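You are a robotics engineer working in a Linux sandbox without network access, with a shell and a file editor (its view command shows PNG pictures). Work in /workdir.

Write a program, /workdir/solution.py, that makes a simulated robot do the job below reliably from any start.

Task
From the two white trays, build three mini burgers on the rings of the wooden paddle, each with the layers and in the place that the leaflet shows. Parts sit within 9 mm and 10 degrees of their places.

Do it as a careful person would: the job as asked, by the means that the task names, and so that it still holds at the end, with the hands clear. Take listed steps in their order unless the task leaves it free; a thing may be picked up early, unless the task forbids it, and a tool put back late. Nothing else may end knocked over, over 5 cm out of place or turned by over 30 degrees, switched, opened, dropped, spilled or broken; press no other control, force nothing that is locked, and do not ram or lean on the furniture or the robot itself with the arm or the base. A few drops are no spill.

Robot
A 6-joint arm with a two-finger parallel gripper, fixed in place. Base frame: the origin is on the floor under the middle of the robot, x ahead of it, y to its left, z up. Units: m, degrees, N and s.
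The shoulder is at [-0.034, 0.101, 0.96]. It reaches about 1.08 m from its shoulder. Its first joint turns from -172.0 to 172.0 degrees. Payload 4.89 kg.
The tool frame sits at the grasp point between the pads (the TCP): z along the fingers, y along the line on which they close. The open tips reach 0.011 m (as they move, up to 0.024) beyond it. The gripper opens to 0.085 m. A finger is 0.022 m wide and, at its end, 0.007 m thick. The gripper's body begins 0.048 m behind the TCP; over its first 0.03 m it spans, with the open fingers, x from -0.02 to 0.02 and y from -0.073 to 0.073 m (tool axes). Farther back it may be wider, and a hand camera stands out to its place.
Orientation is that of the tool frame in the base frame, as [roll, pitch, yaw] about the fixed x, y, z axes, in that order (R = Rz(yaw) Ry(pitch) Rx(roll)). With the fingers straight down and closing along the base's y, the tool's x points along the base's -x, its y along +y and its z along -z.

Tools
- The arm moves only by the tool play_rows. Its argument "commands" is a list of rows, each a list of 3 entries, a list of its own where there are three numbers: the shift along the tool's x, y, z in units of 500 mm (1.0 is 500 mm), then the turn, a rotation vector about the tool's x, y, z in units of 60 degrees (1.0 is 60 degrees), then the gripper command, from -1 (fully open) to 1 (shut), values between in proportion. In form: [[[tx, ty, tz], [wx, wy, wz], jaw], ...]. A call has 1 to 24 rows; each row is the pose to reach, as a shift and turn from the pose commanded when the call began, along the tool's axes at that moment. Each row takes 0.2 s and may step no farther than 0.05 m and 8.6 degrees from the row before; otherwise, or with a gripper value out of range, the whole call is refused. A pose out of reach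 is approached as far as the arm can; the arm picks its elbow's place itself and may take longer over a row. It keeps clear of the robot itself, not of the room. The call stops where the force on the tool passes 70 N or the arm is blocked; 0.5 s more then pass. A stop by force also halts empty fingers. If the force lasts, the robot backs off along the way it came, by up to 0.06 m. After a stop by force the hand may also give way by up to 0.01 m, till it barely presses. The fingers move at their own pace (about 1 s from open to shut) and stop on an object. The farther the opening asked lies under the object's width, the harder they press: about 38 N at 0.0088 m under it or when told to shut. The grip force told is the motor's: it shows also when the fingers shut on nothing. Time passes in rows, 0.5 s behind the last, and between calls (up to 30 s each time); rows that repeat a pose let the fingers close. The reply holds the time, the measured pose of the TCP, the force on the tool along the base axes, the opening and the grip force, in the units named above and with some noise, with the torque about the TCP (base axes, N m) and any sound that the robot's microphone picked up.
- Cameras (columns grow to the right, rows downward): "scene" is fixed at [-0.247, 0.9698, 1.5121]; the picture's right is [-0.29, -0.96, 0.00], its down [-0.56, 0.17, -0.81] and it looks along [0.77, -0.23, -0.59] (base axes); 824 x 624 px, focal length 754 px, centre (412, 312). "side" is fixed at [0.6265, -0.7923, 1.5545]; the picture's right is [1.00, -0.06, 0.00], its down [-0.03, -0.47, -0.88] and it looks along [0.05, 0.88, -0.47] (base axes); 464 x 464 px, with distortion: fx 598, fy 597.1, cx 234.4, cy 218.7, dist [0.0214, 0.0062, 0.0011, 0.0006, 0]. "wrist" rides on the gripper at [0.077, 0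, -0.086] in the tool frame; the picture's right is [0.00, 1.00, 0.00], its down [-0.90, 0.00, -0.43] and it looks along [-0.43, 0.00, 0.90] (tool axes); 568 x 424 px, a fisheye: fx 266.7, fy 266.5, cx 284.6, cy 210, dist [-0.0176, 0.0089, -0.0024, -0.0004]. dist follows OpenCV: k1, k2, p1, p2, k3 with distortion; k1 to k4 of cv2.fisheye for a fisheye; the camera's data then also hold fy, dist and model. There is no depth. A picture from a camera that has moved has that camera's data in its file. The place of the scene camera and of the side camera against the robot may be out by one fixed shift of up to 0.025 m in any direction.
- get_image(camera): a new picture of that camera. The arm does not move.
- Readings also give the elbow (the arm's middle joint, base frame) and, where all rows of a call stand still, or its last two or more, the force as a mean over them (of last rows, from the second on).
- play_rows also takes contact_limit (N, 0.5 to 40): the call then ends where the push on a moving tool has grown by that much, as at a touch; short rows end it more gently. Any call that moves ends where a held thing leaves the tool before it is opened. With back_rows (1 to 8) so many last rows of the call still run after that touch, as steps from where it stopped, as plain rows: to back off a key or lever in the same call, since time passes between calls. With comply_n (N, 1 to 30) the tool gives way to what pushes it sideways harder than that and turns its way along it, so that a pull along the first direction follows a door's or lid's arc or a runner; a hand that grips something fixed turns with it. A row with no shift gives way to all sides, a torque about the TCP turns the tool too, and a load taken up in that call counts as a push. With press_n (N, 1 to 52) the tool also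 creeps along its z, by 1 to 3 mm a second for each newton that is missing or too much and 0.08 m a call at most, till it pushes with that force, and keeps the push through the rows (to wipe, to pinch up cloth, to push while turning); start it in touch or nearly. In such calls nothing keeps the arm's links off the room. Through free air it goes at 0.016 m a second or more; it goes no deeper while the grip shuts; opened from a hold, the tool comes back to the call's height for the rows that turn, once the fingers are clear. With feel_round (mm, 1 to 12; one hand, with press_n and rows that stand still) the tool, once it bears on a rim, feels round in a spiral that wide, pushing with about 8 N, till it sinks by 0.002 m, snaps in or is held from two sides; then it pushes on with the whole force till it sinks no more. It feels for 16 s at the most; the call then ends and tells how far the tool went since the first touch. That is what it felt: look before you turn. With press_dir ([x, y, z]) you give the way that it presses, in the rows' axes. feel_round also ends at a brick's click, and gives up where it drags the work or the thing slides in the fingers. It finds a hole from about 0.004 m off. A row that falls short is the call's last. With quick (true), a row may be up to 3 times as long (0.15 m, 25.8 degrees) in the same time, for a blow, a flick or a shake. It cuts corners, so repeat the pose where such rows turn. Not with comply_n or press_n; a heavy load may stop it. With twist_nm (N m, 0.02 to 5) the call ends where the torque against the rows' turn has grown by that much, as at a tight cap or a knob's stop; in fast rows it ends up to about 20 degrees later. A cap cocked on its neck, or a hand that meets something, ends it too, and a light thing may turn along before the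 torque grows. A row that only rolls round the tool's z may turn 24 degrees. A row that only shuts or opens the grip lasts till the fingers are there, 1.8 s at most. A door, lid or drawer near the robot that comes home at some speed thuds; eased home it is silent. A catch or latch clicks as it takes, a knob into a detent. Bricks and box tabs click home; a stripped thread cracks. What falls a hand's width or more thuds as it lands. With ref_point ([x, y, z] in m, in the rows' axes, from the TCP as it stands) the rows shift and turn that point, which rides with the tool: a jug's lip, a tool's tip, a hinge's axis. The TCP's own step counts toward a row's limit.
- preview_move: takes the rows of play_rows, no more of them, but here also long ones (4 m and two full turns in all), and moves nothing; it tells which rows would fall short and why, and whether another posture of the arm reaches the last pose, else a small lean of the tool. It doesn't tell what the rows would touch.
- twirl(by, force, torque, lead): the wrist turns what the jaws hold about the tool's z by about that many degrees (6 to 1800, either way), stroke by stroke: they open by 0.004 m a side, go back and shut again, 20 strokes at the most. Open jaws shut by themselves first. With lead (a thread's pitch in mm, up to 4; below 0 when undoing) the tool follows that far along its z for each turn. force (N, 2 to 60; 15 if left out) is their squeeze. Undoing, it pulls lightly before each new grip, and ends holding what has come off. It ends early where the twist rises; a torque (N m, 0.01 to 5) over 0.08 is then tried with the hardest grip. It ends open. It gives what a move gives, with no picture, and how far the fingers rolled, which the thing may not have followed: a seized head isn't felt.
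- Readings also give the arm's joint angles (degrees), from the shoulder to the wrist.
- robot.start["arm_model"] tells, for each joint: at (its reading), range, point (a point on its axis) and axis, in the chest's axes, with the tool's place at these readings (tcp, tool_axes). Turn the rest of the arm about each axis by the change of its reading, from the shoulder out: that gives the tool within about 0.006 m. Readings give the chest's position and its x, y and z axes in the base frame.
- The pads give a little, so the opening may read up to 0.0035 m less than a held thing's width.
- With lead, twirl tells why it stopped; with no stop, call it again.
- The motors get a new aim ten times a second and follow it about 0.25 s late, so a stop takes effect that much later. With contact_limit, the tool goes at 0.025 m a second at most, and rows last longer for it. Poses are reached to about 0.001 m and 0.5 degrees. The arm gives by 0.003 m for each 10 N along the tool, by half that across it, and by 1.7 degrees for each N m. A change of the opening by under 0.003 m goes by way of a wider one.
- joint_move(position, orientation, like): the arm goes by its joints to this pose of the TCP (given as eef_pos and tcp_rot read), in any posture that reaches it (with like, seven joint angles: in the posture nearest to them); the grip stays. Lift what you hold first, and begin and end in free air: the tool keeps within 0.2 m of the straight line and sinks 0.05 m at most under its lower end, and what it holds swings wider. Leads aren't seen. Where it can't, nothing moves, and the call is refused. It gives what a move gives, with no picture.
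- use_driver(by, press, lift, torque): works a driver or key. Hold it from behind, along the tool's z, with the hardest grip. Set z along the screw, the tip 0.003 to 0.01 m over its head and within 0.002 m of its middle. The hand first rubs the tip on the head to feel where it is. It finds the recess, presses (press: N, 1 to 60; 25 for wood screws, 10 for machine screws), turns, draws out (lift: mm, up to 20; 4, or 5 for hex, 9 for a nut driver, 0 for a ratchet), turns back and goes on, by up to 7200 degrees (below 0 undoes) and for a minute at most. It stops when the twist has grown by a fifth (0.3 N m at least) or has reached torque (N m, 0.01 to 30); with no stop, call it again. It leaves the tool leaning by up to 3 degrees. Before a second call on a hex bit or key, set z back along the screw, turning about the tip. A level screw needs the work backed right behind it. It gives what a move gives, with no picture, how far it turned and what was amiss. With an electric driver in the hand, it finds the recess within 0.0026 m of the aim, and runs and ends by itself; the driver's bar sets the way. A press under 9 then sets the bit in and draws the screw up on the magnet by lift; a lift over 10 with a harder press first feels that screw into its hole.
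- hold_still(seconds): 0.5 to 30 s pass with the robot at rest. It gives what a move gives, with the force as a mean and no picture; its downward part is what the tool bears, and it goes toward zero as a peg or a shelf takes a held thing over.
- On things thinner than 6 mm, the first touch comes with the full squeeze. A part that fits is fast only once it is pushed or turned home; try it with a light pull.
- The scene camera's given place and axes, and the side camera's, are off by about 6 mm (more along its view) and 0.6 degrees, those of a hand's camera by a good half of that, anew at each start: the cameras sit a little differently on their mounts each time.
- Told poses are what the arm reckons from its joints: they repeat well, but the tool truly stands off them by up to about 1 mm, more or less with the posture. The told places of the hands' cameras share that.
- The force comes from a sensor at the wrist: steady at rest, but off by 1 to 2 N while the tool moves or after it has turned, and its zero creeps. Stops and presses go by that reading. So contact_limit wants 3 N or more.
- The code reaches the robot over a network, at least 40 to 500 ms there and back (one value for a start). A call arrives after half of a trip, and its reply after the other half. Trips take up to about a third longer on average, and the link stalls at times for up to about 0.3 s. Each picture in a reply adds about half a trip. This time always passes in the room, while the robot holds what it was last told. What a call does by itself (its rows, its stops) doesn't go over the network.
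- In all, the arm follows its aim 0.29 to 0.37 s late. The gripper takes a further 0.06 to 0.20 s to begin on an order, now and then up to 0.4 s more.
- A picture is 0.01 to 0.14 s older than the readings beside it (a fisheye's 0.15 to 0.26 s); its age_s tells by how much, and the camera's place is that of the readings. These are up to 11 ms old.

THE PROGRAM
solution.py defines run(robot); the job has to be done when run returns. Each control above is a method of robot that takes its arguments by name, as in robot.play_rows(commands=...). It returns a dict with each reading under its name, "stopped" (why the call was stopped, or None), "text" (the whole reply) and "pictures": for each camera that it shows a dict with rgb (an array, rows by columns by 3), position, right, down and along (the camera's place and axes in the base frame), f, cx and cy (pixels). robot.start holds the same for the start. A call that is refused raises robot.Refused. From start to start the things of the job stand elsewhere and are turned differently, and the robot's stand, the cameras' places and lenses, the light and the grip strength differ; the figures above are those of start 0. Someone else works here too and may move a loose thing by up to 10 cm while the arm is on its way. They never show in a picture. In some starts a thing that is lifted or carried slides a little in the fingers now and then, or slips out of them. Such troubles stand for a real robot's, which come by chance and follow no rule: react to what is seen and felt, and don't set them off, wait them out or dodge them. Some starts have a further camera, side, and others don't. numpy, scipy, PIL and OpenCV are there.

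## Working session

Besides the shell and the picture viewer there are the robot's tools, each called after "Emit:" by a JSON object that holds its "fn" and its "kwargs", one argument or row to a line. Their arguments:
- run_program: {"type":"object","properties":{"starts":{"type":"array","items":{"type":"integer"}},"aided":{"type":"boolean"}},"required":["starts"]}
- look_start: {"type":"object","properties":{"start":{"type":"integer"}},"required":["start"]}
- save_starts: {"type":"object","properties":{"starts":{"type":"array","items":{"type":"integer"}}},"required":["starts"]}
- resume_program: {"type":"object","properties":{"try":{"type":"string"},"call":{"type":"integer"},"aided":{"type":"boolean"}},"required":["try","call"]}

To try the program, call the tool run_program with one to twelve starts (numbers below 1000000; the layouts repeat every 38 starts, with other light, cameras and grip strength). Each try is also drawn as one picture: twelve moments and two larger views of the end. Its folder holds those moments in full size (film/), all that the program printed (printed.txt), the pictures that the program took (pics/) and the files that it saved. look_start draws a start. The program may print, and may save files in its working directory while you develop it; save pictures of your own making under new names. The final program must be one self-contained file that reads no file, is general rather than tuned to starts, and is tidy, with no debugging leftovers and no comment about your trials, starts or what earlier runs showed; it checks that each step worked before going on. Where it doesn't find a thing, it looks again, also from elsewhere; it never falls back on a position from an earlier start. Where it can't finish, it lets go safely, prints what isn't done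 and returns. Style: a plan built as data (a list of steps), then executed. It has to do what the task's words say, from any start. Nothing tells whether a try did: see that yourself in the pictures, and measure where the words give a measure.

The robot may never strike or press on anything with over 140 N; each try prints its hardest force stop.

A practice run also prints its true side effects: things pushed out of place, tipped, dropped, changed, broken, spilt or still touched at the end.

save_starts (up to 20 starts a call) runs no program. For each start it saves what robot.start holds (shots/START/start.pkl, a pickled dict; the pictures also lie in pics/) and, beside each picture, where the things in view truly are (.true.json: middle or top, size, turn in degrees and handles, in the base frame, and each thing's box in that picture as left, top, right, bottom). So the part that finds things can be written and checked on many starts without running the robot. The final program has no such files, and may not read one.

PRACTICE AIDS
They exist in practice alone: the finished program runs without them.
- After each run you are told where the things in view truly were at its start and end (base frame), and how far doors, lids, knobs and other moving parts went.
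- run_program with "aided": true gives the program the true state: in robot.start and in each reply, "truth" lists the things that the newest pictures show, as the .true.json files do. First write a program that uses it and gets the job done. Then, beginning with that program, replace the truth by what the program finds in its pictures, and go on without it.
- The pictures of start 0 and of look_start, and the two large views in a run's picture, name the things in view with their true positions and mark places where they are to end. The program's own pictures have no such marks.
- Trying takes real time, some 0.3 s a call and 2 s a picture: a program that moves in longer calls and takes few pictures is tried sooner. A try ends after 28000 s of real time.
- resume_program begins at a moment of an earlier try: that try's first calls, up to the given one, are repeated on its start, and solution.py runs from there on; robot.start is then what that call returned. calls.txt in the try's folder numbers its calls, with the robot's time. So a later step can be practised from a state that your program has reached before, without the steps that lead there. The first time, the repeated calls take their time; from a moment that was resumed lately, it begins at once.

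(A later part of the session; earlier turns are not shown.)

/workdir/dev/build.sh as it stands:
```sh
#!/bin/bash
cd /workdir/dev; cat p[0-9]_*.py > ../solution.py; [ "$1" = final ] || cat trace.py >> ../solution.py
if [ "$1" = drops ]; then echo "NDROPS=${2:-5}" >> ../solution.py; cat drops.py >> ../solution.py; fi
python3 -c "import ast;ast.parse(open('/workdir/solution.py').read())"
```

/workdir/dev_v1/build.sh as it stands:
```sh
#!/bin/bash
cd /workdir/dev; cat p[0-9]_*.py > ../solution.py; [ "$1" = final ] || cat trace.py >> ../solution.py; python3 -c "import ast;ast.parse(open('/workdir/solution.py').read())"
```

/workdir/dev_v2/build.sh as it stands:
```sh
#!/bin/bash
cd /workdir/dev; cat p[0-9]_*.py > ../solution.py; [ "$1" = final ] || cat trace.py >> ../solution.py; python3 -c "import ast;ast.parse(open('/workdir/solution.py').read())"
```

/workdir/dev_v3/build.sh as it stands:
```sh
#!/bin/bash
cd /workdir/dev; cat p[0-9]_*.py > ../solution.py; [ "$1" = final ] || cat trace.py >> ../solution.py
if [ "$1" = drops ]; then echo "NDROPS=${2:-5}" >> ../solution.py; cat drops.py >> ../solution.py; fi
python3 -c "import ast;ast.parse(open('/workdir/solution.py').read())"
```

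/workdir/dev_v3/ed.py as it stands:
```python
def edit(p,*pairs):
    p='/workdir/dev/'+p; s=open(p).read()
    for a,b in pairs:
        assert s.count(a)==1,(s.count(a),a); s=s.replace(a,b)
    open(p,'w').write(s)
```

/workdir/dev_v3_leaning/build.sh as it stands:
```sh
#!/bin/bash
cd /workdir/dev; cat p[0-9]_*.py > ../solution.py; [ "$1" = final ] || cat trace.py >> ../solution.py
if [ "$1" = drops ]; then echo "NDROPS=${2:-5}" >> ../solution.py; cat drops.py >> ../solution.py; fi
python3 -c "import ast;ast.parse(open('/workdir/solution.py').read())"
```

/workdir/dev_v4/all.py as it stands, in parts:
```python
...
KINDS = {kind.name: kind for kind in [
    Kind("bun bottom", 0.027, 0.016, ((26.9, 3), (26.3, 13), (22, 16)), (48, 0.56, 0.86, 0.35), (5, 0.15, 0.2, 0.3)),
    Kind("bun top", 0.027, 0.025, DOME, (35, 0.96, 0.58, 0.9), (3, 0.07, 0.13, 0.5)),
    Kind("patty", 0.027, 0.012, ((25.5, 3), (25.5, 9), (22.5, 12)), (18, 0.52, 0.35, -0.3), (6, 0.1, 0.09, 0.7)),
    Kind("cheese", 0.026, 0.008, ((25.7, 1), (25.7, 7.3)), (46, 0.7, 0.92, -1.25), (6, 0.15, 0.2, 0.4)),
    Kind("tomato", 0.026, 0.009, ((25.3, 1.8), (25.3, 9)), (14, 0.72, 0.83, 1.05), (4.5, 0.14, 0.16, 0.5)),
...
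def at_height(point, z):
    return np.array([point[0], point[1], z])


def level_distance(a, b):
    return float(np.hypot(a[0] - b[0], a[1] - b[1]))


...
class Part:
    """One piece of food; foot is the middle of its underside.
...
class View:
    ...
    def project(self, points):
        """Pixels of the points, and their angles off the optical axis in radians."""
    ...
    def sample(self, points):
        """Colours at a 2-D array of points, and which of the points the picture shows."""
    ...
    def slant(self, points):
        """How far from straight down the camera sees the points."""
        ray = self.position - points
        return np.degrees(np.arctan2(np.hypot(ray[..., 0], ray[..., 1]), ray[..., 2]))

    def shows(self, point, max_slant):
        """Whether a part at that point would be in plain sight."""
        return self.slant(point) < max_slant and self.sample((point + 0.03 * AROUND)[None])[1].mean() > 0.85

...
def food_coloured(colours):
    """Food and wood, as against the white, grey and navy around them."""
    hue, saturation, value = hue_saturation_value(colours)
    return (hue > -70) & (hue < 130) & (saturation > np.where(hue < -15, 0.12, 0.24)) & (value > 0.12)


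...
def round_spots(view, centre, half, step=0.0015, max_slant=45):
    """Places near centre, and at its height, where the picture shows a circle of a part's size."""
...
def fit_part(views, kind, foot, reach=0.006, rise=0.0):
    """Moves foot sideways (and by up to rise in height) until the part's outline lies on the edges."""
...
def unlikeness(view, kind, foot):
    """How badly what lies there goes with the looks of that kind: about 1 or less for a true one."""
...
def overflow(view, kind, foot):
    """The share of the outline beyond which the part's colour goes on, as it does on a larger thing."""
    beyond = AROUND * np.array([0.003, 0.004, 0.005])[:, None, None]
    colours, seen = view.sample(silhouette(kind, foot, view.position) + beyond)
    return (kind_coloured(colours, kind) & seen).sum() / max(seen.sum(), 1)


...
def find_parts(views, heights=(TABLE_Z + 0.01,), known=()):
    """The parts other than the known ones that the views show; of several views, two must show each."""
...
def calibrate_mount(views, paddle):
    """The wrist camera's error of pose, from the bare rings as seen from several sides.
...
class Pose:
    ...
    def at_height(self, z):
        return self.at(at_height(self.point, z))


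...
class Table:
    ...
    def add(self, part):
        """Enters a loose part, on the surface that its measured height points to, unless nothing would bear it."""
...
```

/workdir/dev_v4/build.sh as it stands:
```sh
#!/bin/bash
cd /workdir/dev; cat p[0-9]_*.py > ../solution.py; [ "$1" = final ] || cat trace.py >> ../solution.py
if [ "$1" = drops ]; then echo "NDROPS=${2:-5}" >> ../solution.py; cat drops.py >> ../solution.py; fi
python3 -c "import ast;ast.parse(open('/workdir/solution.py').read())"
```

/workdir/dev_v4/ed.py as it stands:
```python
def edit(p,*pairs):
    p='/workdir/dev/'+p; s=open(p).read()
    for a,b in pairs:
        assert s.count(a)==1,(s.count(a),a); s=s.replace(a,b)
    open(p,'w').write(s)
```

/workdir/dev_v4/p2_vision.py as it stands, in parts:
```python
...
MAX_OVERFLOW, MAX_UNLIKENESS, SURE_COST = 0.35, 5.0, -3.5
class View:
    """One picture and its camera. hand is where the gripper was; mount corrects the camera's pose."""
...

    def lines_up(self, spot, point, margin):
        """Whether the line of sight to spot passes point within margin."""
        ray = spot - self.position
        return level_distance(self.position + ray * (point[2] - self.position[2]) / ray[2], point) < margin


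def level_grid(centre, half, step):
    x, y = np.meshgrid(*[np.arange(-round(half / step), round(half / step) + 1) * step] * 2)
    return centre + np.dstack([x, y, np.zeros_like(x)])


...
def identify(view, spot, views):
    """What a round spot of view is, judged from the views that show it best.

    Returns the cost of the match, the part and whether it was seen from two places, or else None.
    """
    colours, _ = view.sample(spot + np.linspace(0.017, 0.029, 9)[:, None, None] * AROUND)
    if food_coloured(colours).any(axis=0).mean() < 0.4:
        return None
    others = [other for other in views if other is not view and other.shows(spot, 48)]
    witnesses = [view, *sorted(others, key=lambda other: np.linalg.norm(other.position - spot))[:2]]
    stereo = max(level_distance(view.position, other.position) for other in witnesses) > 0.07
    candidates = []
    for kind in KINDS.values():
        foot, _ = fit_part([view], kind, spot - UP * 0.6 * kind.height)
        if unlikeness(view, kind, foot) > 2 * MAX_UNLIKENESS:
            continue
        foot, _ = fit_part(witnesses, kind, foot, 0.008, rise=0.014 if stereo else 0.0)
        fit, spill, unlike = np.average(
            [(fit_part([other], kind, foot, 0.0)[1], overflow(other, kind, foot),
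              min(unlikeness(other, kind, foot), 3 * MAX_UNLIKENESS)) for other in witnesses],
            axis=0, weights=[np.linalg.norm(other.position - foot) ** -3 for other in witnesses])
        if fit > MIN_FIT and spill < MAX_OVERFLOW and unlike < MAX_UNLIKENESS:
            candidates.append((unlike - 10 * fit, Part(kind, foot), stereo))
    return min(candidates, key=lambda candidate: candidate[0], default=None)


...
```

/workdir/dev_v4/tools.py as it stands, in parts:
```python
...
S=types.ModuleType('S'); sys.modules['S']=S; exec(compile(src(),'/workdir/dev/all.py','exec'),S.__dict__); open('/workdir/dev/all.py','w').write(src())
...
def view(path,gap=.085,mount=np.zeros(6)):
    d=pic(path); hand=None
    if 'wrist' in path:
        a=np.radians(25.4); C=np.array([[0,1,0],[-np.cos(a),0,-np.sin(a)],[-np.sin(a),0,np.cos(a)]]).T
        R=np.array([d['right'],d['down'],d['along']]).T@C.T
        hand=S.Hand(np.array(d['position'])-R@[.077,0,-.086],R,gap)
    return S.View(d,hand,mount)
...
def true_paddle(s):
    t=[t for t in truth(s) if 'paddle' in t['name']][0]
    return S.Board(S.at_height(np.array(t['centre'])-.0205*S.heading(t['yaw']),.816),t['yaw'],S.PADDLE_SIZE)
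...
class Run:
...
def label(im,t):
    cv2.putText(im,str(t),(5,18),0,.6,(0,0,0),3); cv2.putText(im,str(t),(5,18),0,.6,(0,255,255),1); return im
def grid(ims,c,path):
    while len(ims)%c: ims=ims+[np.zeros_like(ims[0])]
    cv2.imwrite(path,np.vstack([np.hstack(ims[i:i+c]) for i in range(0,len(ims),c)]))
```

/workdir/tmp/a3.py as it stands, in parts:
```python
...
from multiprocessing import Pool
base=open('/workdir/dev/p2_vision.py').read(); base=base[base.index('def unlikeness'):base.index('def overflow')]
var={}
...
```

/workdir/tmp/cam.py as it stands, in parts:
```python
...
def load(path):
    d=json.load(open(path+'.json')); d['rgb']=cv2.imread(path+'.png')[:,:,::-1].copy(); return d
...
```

```bash
cd /workdir && cat > tmp/meas.py <<'E'
import numpy as np
order='B P C P O T B U P C M T B M P'.split()
R={70:(631,458,-44,'681 411 824 614 474 847 616 474 857 681 412 847 550 537 868 616 473 882 617 473 824 617 473 836 552 534 838 549 537 848 681 411 836 682 410 883 551 536 824 615 474 865 552 535 858'),
1017:(617,588,-47,'601 606 824 541 670 838 542 669 848 602 605 847 541 670 868 663 539 883 539 672 824 603 604 836 541 670 858 603 603 857 663 539 836 602 606 882 663 540 824 603 604 865 664 539 847'),
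2203:(639,543,-44,'621 558 824 623 558 847 558 620 848 557 620 838 559 621 868 621 559 882 687 498 824 622 557 836 557 620 858 622 558 857 688 494 836 557 621 885 556 621 824 623 558 865 686 495 847'),
3391:(639,618,-45,'686 569 824 687 569 847 624 632 857 623 634 847 561 697 868 624 633 882 623 634 824 624 633 836 560 698 858 561 698 848 686 569 836 686 568 883 560 697 824 624 633 865 562 698 838'),
4780:(603,579,-46,'648 530 824 525 660 858 588 594 857 586 595 847 525 660 868 649 529 883 524 660 824 588 593 836 525 660 838 526 659 848 650 528 836 588 593 882 588 594 824 588 592 865 650 528 847'),
5126:(615,509,-42,'596 525 824 531 584 858 531 584 848 598 524 847 532 583 868 665 464 883 663 464 824 599 525 836 532 583 838 599 522 857 665 463 836 597 524 882 531 584 824 598 524 865 666 463 847'),
6655:(558,536,-37,'612 497 824 468 605 858 542 550 857 541 551 847 468 605 868 470 605 885 540 552 824 540 551 836 468 606 838 470 605 848 613 496 836 614 496 883 468 605 824 542 550 865 613 495 847'),
7342:(673,572,-44,'657 587 824 590 650 838 657 586 857 591 649 858 722 525 857 723 525 883 721 526 824 657 586 836 722 525 847 592 648 848 656 587 865 657 586 882 590 650 824 722 525 836 656 587 847'),
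8809:(633,606,-45,'553 683 824 552 683 858 554 683 848 553 683 838 553 683 868 614 623 882 682 559 824 618 621 836 683 558 847 617 620 857 682 559 836 553 683 885 618 621 824 617 621 865 618 621 847'),
9473:(594,566,-45,'516 646 824 579 583 847 516 645 848 515 646 838 643 518 857 644 517 883 641 518 824 580 581 836 516 646 858 579 582 857 642 517 836 516 647 885 579 582 824 581 582 865 642 518 847'),
10238:(523,566,-45,'444 645 824 444 646 858 509 581 857 444 646 838 444 646 868 507 583 882 570 520 824 508 581 836 508 582 847 445 645 848 572 518 836 572 518 883 508 582 824 508 581 865 571 519 847'),
11564:(594,495,-45,'580 511 824 516 575 858 517 575 848 516 576 838 516 576 868 578 511 882 516 574 824 579 511 836 579 512 847 580 511 857 643 447 836 642 447 883 643 448 824 579 511 865 643 447 847')}
H=dict(B=16,T=25,P=12,C=8,M=9,O=9,U=9); want=['BPCPOT','BUPCMT','BMPOUT']
for s,(x,y,a,t) in R.items():
    P=np.array(t.split(),float).reshape(-1,3); u=np.array([np.cos(np.radians(a)),np.sin(np.radians(a))])
    G=[(k,np.r_[np.array([x,y])+d*u,816+sum(H[j] for j in w[:i])+H[k]/2]) for d,w in zip((-112,-22,68),want) for i,k in enumerate(w)]
    m=[min((np.linalg.norm(p-g),i) for i,(kk,g) in enumerate(G) if kk==k) for k,p in zip(order,P)]
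    print(s,'worst %.1f mm'%max(e for e,_ in m),'distinct places',len({i for _,i in m}))
E
python3 tmp/meas.py; python3 - <<'E'
import cv2,glob,numpy as np,sys
sys.path.insert(0,'/workdir/dev'); from tools import grid,label
ims=[];ims2=[]
for s in [70,1017,2203,3391,4780,5126,6655,7342,8809,9473,10238,11564]:
    f=sorted(glob.glob(f'/workdir/runs/013_start{s}/pics/*wrist.png'))
    print(s,len(f),end='; ')
    ims.append(label(cv2.resize(cv2.imread(f[-1])[10:400,154:414],(312,468)),s))
grid(ims,6,'/workdir/tmp/m1.png')
E
cmp solution.py runs/013_start70/solution.py && echo same
```

```text
70 worst 2.4 mm distinct places 15
1017 worst 2.6 mm distinct places 15
2203 worst 2.4 mm distinct places 15
3391 worst 2.3 mm distinct places 15
4780 worst 2.9 mm distinct places 15
5126 worst 2.9 mm distinct places 15
6655 worst 2.8 mm distinct places 15
7342 worst 2.4 mm distinct places 15
8809 worst 3.8 mm distinct places 15
9473 worst 2.6 mm distinct places 15
10238 worst 2.3 mm distinct places 15
11564 worst 2.3 mm distinct places 15
70 103; 1017 93; 2203 90; 3391 92; 4780 101; 5126 91; 6655 93; 7342 117; 8809 95; 9473 90; 10238 97; 11564 102; same
```

View /workdir/tmp/m1.png

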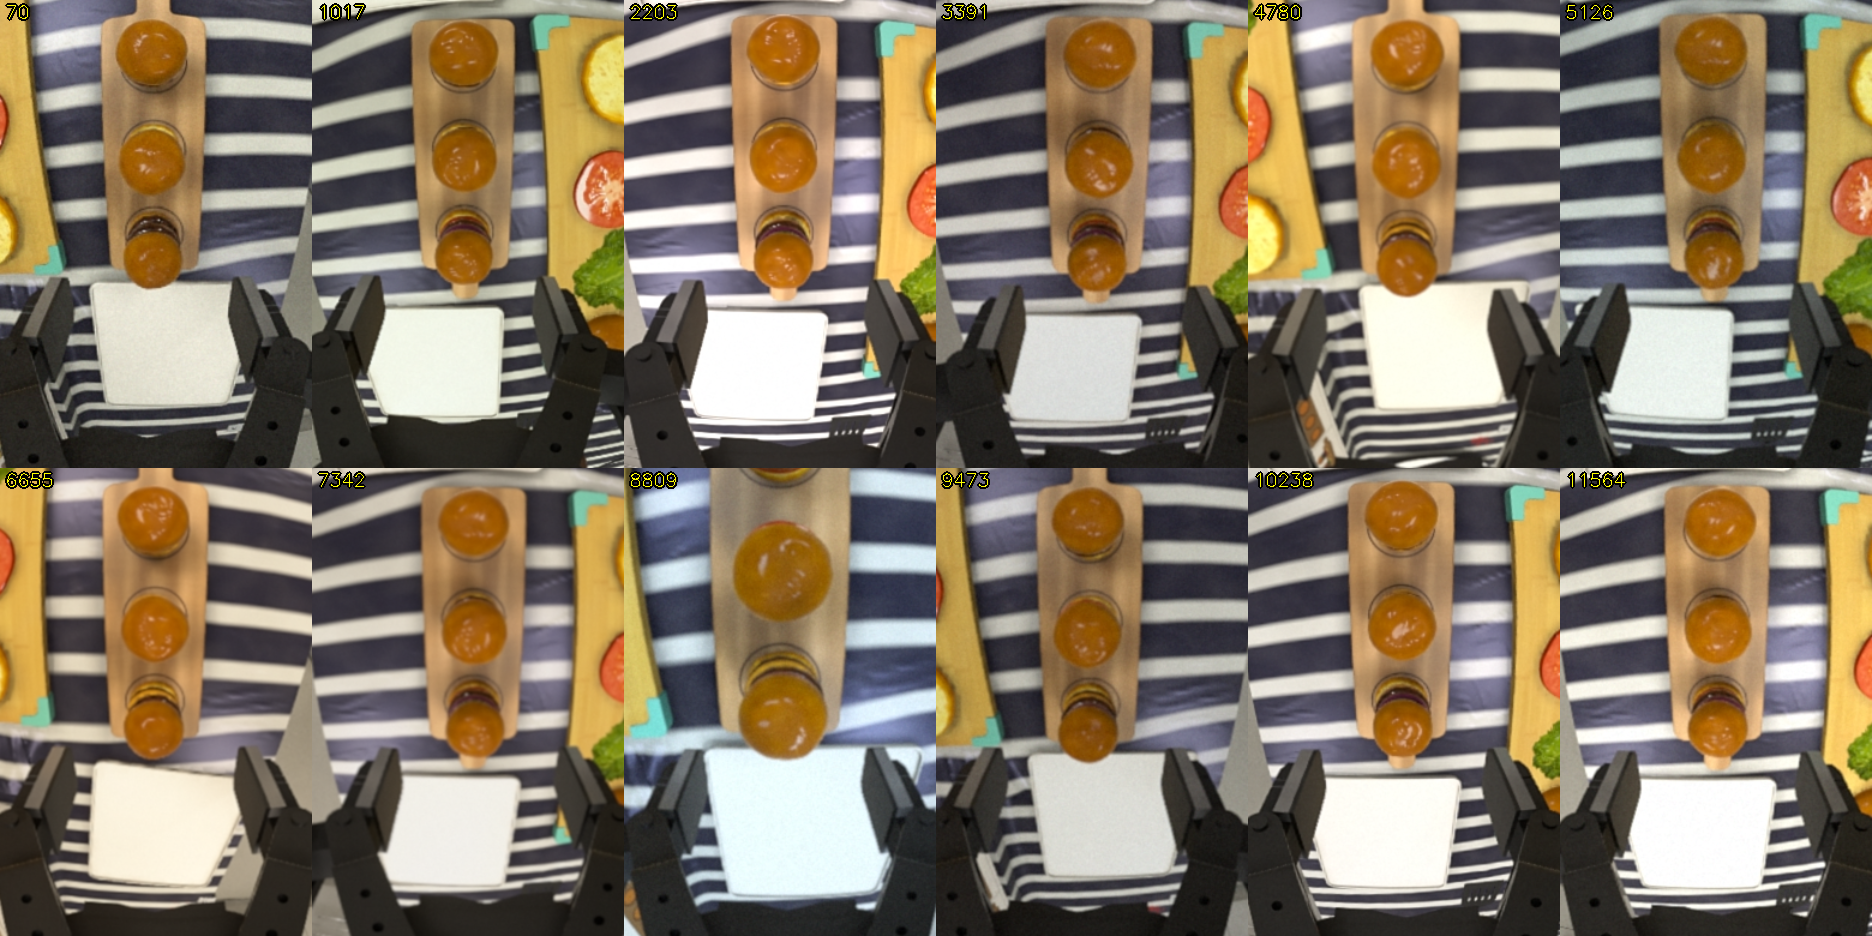

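View /workdir/runs/013_start11564/film.png

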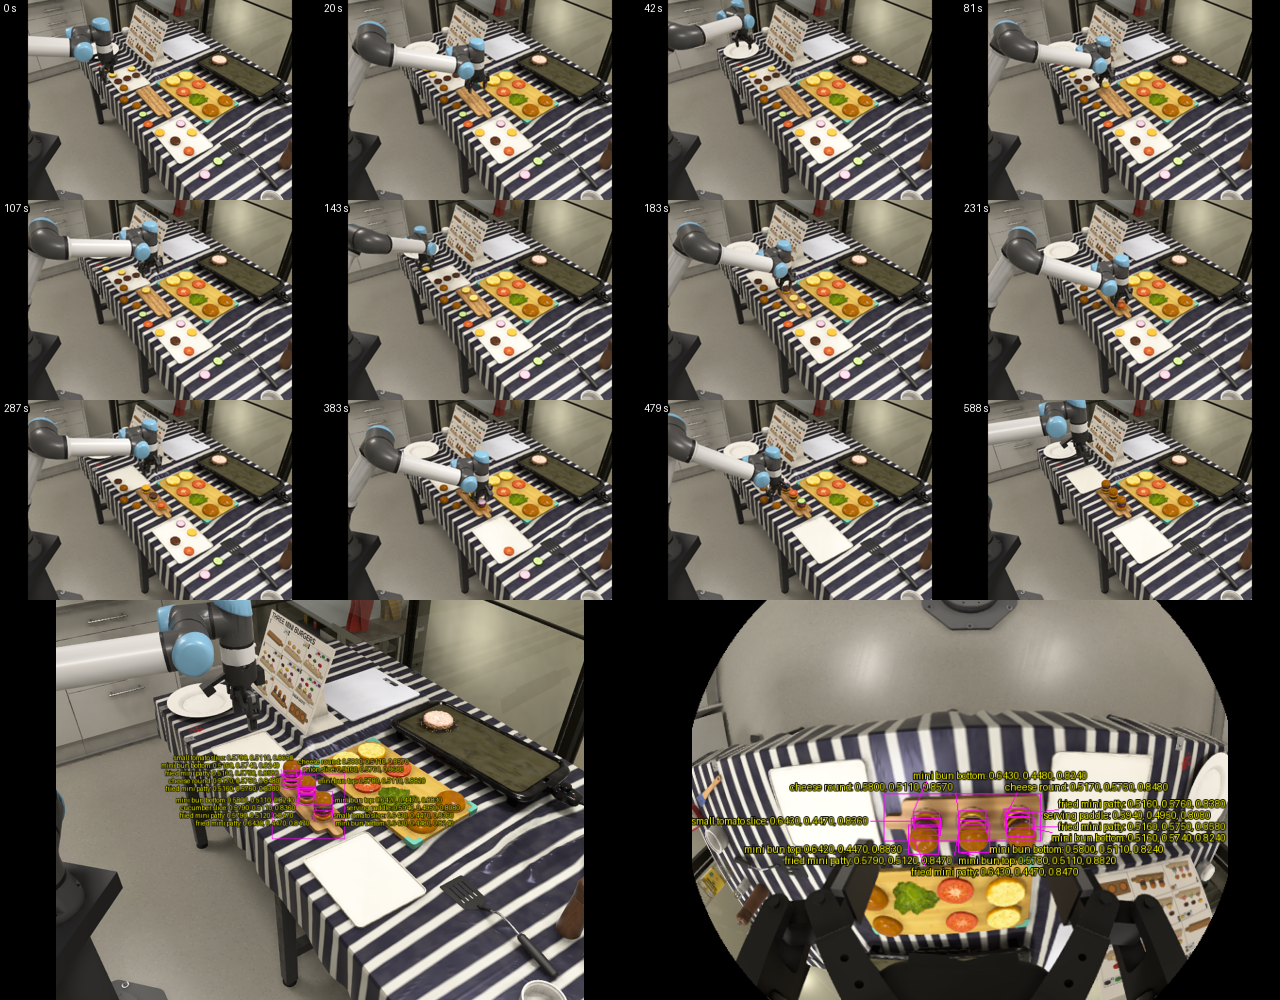

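```bash
cd /workdir && python3 - <<'E'
import cv2,glob,numpy as np,sys,json
sys.path.insert(0,'/workdir/dev'); from tools import grid,label
for s in (7342,70):
    f=sorted(glob.glob(f'/workdir/runs/013_start{s}/pics/*wrist.json'))
    print(s,' '.join(f"{json.load(open(x))['position'][2]:.2f}" for x in f))
f=sorted(glob.glob(f'/workdir/runs/013_start70/pics/*wrist.json'))
print([(x.split('/')[-1][:3],np.round(json.load(open(x))['position'],2).tolist()) for x in f if np.hypot(*(np.array(json.load(open(x))['position'][:2])-[.374,.853]))<.08 and json.load(open(x))['position'][2]<1.03])
f=sorted(glob.glob('/workdir/runs/013_start8809/pics/*wrist.png'))
a=cv2.imread(f[-2]); b=cv2.resize(cv2.imread(sorted(glob.glob('/workdir/runs/013_start8809/film/*'))[-1])[:,56:584],(568,424))
grid([a,b],2,'/workdir/tmp/m1.png')
E
```

```text
7342 1.19 1.25 1.12 1.01 1.03 1.01 1.25 1.25 1.25 1.25 1.25 1.07 1.07 1.07 1.07 1.07 1.07 1.07 1.25 1.25 1.25 1.25 1.25 1.25 1.25 1.25 1.25 1.07 1.07 1.00 0.99 0.95 1.08 0.97 0.97 0.92 1.08 0.99 0.98 0.94 1.08 0.97 0.97 0.94 1.08 0.97 0.97 0.94 1.08 0.99 0.99 0.96 1.08 0.97 0.97 0.95 1.08 0.97 0.97 0.95 1.08 1.00 1.00 0.97 1.08 0.97 0.98 0.96 1.10 1.00 1.02 0.99 1.10 0.97 0.99 0.96 1.10 1.25 1.25 1.25 1.25 1.25 1.07 1.07 1.07 1.07 1.07 1.07 1.07 1.07 1.07 1.07 0.97 0.99 0.97 1.10 0.99 1.01 0.99 1.10 1.00 1.02 1.00 1.11 1.00 0.97 1.00 0.98 1.13 0.97 1.02 0.98 1.13 0.97 1.02 0.98 1.13
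70 1.15 1.25 1.12 1.01 1.03 1.01 1.25 1.25 1.25 1.25 1.25 1.07 1.07 1.07 1.07 1.07 1.07 1.07 1.07 1.07 1.07 0.99 0.99 0.99 1.00 0.99 0.95 1.08 0.97 0.97 0.92 1.08 0.96 0.97 0.92 1.08 0.97 0.97 0.94 1.08 0.97 0.97 0.94 1.08 0.97 0.97 1.07 1.07 1.07 1.07 1.08 0.97 0.97 0.94 1.08 0.97 0.97 0.95 1.08 0.97 0.97 0.95 1.08 0.97 0.98 0.95 1.09 0.99 1.00 0.98 1.10 0.97 0.99 0.96 1.10 0.97 0.99 0.96 1.10 0.97 0.99 0.97 1.10 0.99 1.02 0.99 1.10 0.97 0.99 0.97 1.11 0.97 1.00 0.98 1.13 0.97 1.02 0.98 1.13 0.97 1.02 0.98 1.13
[('058', [0.33, 0.88, 0.99]), ('062', [0.38, 0.9, 0.99]), ('071', [0.43, 0.85, 0.99]), ('075', [0.4, 0.87, 1.0])]
```

View /workdir/tmp/m1.png

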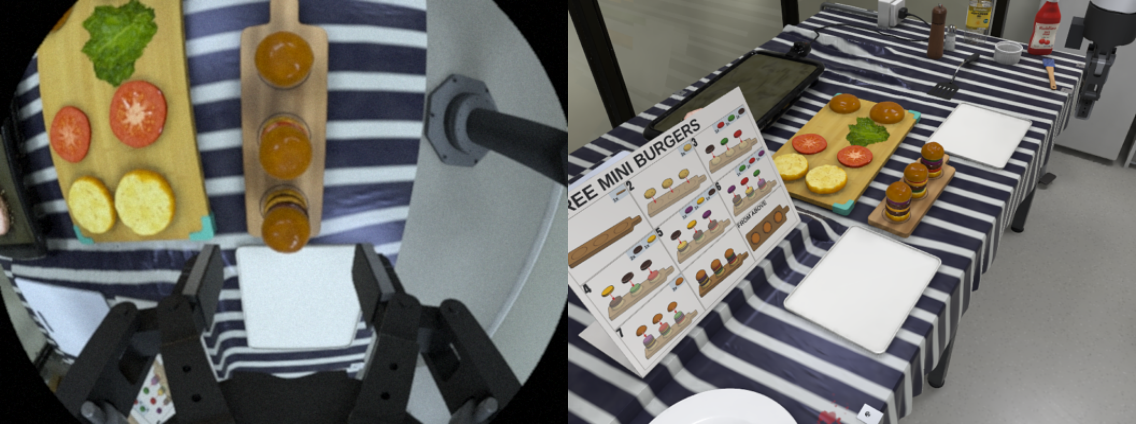

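```bash
cd /workdir && sed -n 56,82p runs/013_start70/calls.txt | tr '\n' ';'; echo; cat > tmp/q3.py <<'E'
import sys; sys.path.insert(0,'/workdir/dev')
from tools import *
def load(run,s):
    f=sorted(glob.glob(f'/workdir/runs/{run}/pics/*wrist.png'))
    cal=[view(x) for x in f[2:6]]
    mount,pd,err=S.calibrate_mount(cal,true_paddle(s))
    return f,mount
if __name__=='__main__':
    f,mount=load('013_start7342',7342)
    V={n:view(f[n],mount=mount) for n in [*range(6,29),*range(77,92)]}
    for nm,rng in (('high',range(6,11)),('1st',range(6,18)),('2nd',range(6,29)),('later high',range(77,82)),('later',range(77,92))):
        P=S.find_parts([V[n] for n in rng]); print(nm,len(P),[np.round(p.foot,3).tolist() for p in P if p.kind.name=='onion'])
    ft=[p.foot for p in P if p.kind.name=='onion'][0]; k=S.KINDS['onion']; ims=[]
    for n,v in V.items():
        if v.shows(ft,50):
            f2,fit=S.fit_part([v],k,ft)
            sp=[s for s in S.round_spots(v,S.at_height(v.position,.81),v.position[2]-.81) if S.level_distance(s,ft)<.02]
            col,_=v.sample(S.at_height(ft,.81)+np.linspace(0.017, 0.029, 9)[:, None, None]*S.AROUND)
            print(n,round(v.position[2],2),round(float(v.slant(ft))),'fit',round(fit,2),'unl',round(S.unlikeness(v,k,f2),1),'ovf',round(S.overflow(v,k,f2),2),'spots',len(sp),'food',round(S.food_coloured(col).any(0).mean(),2))
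            ims.append(label(cv2.resize(cv2.getRectSubPix(cv2.imread(f[n]),(80,80),tuple(map(float,v.project(ft)[0]))),(200,200),interpolation=cv2.INTER_CUBIC),n))
    grid(ims,7,'/workdir/tmp/m1.png')
E
python3 tmp/q3.py
```

```text
56 116.6 s play_rows;57 120.1 s play_rows;58 120.4 s get_image;59 127.4 s play_rows;60 129.0 s play_rows;61 131.2 s play_rows;62 136.0 s play_rows;63 136.3 s get_image;64 141.3 s play_rows;65 141.6 s get_image;66 144.0 s play_rows;67 146.0 s play_rows;68 148.6 s play_rows;69 148.9 s get_image;70 153.5 s play_rows;71 153.8 s get_image;72 159.7 s play_rows;73 161.3 s play_rows;74 163.5 s play_rows;75 168.5 s play_rows;76 170.9 s play_rows;77 171.2 s get_image;78 175.9 s play_rows;79 176.2 s get_image;80 178.6 s play_rows;81 180.6 s play_rows;82 183.0 s play_rows;
high 12 [[0.613, 0.447, 0.804]]
1st 17 [[0.874, 0.218, 0.804]]
2nd 17 [[0.874, 0.218, 0.804]]
later high 5 [[0.613, 0.447, 0.805]]
later 6 [[0.614, 0.448, 0.803]]
6 1.25 40 fit 0.33 unl 1.2 ovf 0.26 spots 1 food 0.65
7 1.25 19 fit 0.37 unl 1.3 ovf 0.27 spots 1 food 0.93
8 1.25 8 fit 0.36 unl 0.9 ovf 0.29 spots 1 food 1.0
9 1.25 33 fit 0.31 unl 2.1 ovf 0.3 spots 1 food 0.57
14 1.07 23 fit 0.41 unl 90.1 ovf 0.0 spots 1 food 0.43
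15 1.07 24 fit 0.55 unl 0.1 ovf 0.08 spots 1 food 1.0
21 1.25 17 fit 0.39 unl 1.7 ovf 0.24 spots 1 food 0.49
22 1.25 13 fit 0.37 unl 1.9 ovf 0.29 spots 1 food 0.9
23 1.25 32 fit 0.25 unl 7.5 ovf 0.0 spots 1 food 0.28
77 1.25 40 fit 0.32 unl 1.1 ovf 0.26 spots 1 food 0.82
78 1.25 19 fit 0.36 unl 0.3 ovf 0.28 spots 1 food 1.0
79 1.25 8 fit 0.37 unl 1.9 ovf 0.28 spots 1 food 0.96
80 1.25 33 fit 0.32 unl 91.6 ovf 0.24 spots 1 food 0.4
85 1.07 36 fit 0.55 unl 0.2 ovf 0.0 spots 1 food 1.0
86 1.07 15 fit 0.58 unl 0.2 ovf 0.0 spots 1 food 1.0
87 1.07 32 fit 0.51 unl 0.5 ovf 0.23 spots 1 food 1.0
```

View /workdir/tmp/m1.png

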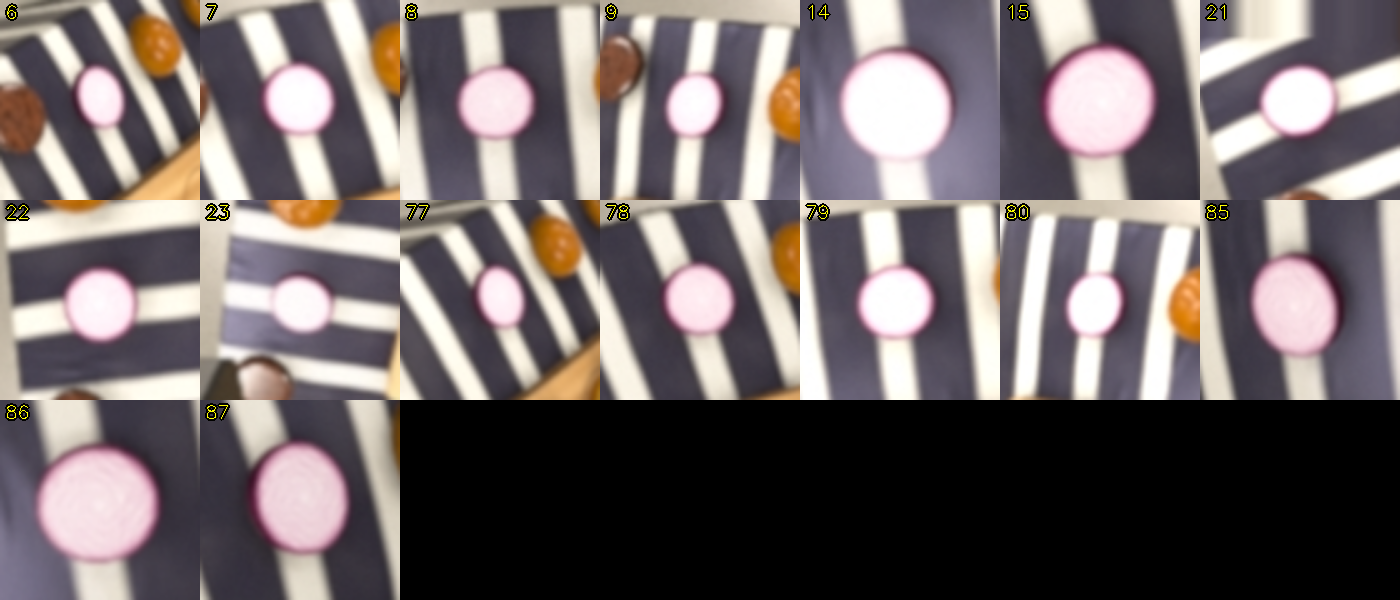

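```bash
cd /workdir/dev && python3 - <<'E'
from ed import edit
edit('p2_vision.py',
('''    def lines_up(self, spot, point, margin):''',
'''    def glare(self, point):
        """The share of a part's face at that point that is burnt out in the picture."""
        colours, _ = self.sample(level_grid(point, 0.014, 0.0035))
        return (colours.min(axis=-1) > 0.97 * self.rgb.max()).mean()

    def lines_up(self, spot, point, margin):'''),
('''    candidates = []
    for kind in KINDS.values():''','''    colour_trust = np.array([1.1 - other.glare(spot) for other in witnesses])
    candidates = []
    for kind in KINDS.values():'''),
('''        fit, spill, unlike = np.average(
            [(fit_part([other], kind, foot, 0.0)[1], overflow(other, kind, foot),
              min(unlikeness(other, kind, foot), 3 * MAX_UNLIKENESS)) for other in witnesses],
            axis=0, weights=[np.linalg.norm(other.position - foot) ** -3 for other in witnesses])
''','''        nearness = [np.linalg.norm(other.position - foot) ** -3 for other in witnesses]
        fit = np.average([fit_part([other], kind, foot, 0.0)[1] for other in witnesses], weights=nearness)
        spill = np.average([overflow(other, kind, foot) for other in witnesses], weights=nearness)
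        unlike = np.average([min(unlikeness(other, kind, foot), 3 * MAX_UNLIKENESS) for other in witnesses],
                            weights=colour_trust * nearness)
'''))
E
cd ..; nproc; cat > tmp/cmp.py <<'E'
import os; os.environ['OMP_NUM_THREADS']=os.environ['OPENBLAS_NUM_THREADS']='1'
import sys,re; sys.path.insert(0,'/workdir/dev')
from tools import *
import multiprocessing as mp
cv2.setNumThreads(1)
G=S.View.glare
def both(V,h,known):
    S.View.glare=lambda s,p:0.0; a=S.find_parts(V,h,known)
    S.View.glare=G; b=S.find_parts(V,h,known)
    only=lambda a,b:[(p.kind.name,np.round(p.foot,3).tolist()) for p in a if not any(p.kind is q.kind and np.linalg.norm(p.foot-q.foot)<.006 for q in b)]
    return len(a),len(b),only(a,b),only(b,a)
def job(d):
    out=[]
    if '013' in d:
        from q3 import load
        f,m=load(d,7342); return [(d,'1st',both([view(f[n],mount=m) for n in range(6,18)],(.81,),()))]
    r=Run(d); seen=set()
    for l in open(r.d+'/trace.txt'):
        m=re.search(r'find_parts \[\[((?:V\d+, )+V\d+)\](?:, (\[[\d., ]+\]))?\]',l)
        if not m or m[1] in seen: continue
        seen.add(m[1]); ns=[int(x[1:]) for x in m[1].split(', ')]
        if len(ns)==5 or len(ns)>19: continue
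        known=[S.Part(S.KINDS[k],f) for k,f in r.meta[ns[-1]-1][6]]
        out.append((d,(ns[0],ns[-1]),both([r.V(n) for n in ns],eval(m[2]) if m[2] else (.81,),known)))
    return out
if __name__=='__main__':
    runs=['013_start7342']+[x.split('/')[-1] for x in sorted(glob.glob('/workdir/runs/01[12]_*')+glob.glob('/workdir/runs/009_*')) if x[-10:]!='009_start1']
    n=0
    with mp.Pool(min(os.cpu_count(),6)) as p:
        for o in p.imap_unordered(job,runs):
            for d,ns,res in o:
                n+=1
                if res[2] or res[3]: print(d,ns,res,flush=True)
    print(n,'compared')
E
timeout 570 python3 tmp/cmp.py
```

```text
2
013_start7342 1st (17, 18, [], [('onion', [0.614, 0.448, 0.802])])
009_start5 (6, 17) (17, 18, [], [('cucumber', [0.441, 0.472, 0.8])])
011_start51 (6, 18) (17, 18, [], [('cucumber', [0.488, 0.53, 0.801])])
67 compared
```

```bash
cd /workdir && dev/build.sh final && cp -r dev dev_v5 && cp solution.py solution_v5_final.py && awk 'length>120' solution.py | wc -l; grep -c "pickle\|truth\|trace" solution.py; python3 -c "print([s%38 for s in [20411,31277,42960,53118,64733,75502,86049,97865,108334,219706,330581,441922]])"
```

```text
0
0
[5, 3, 20, 32, 19, 34, 17, 15, 34, 28, 19, 20]
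```

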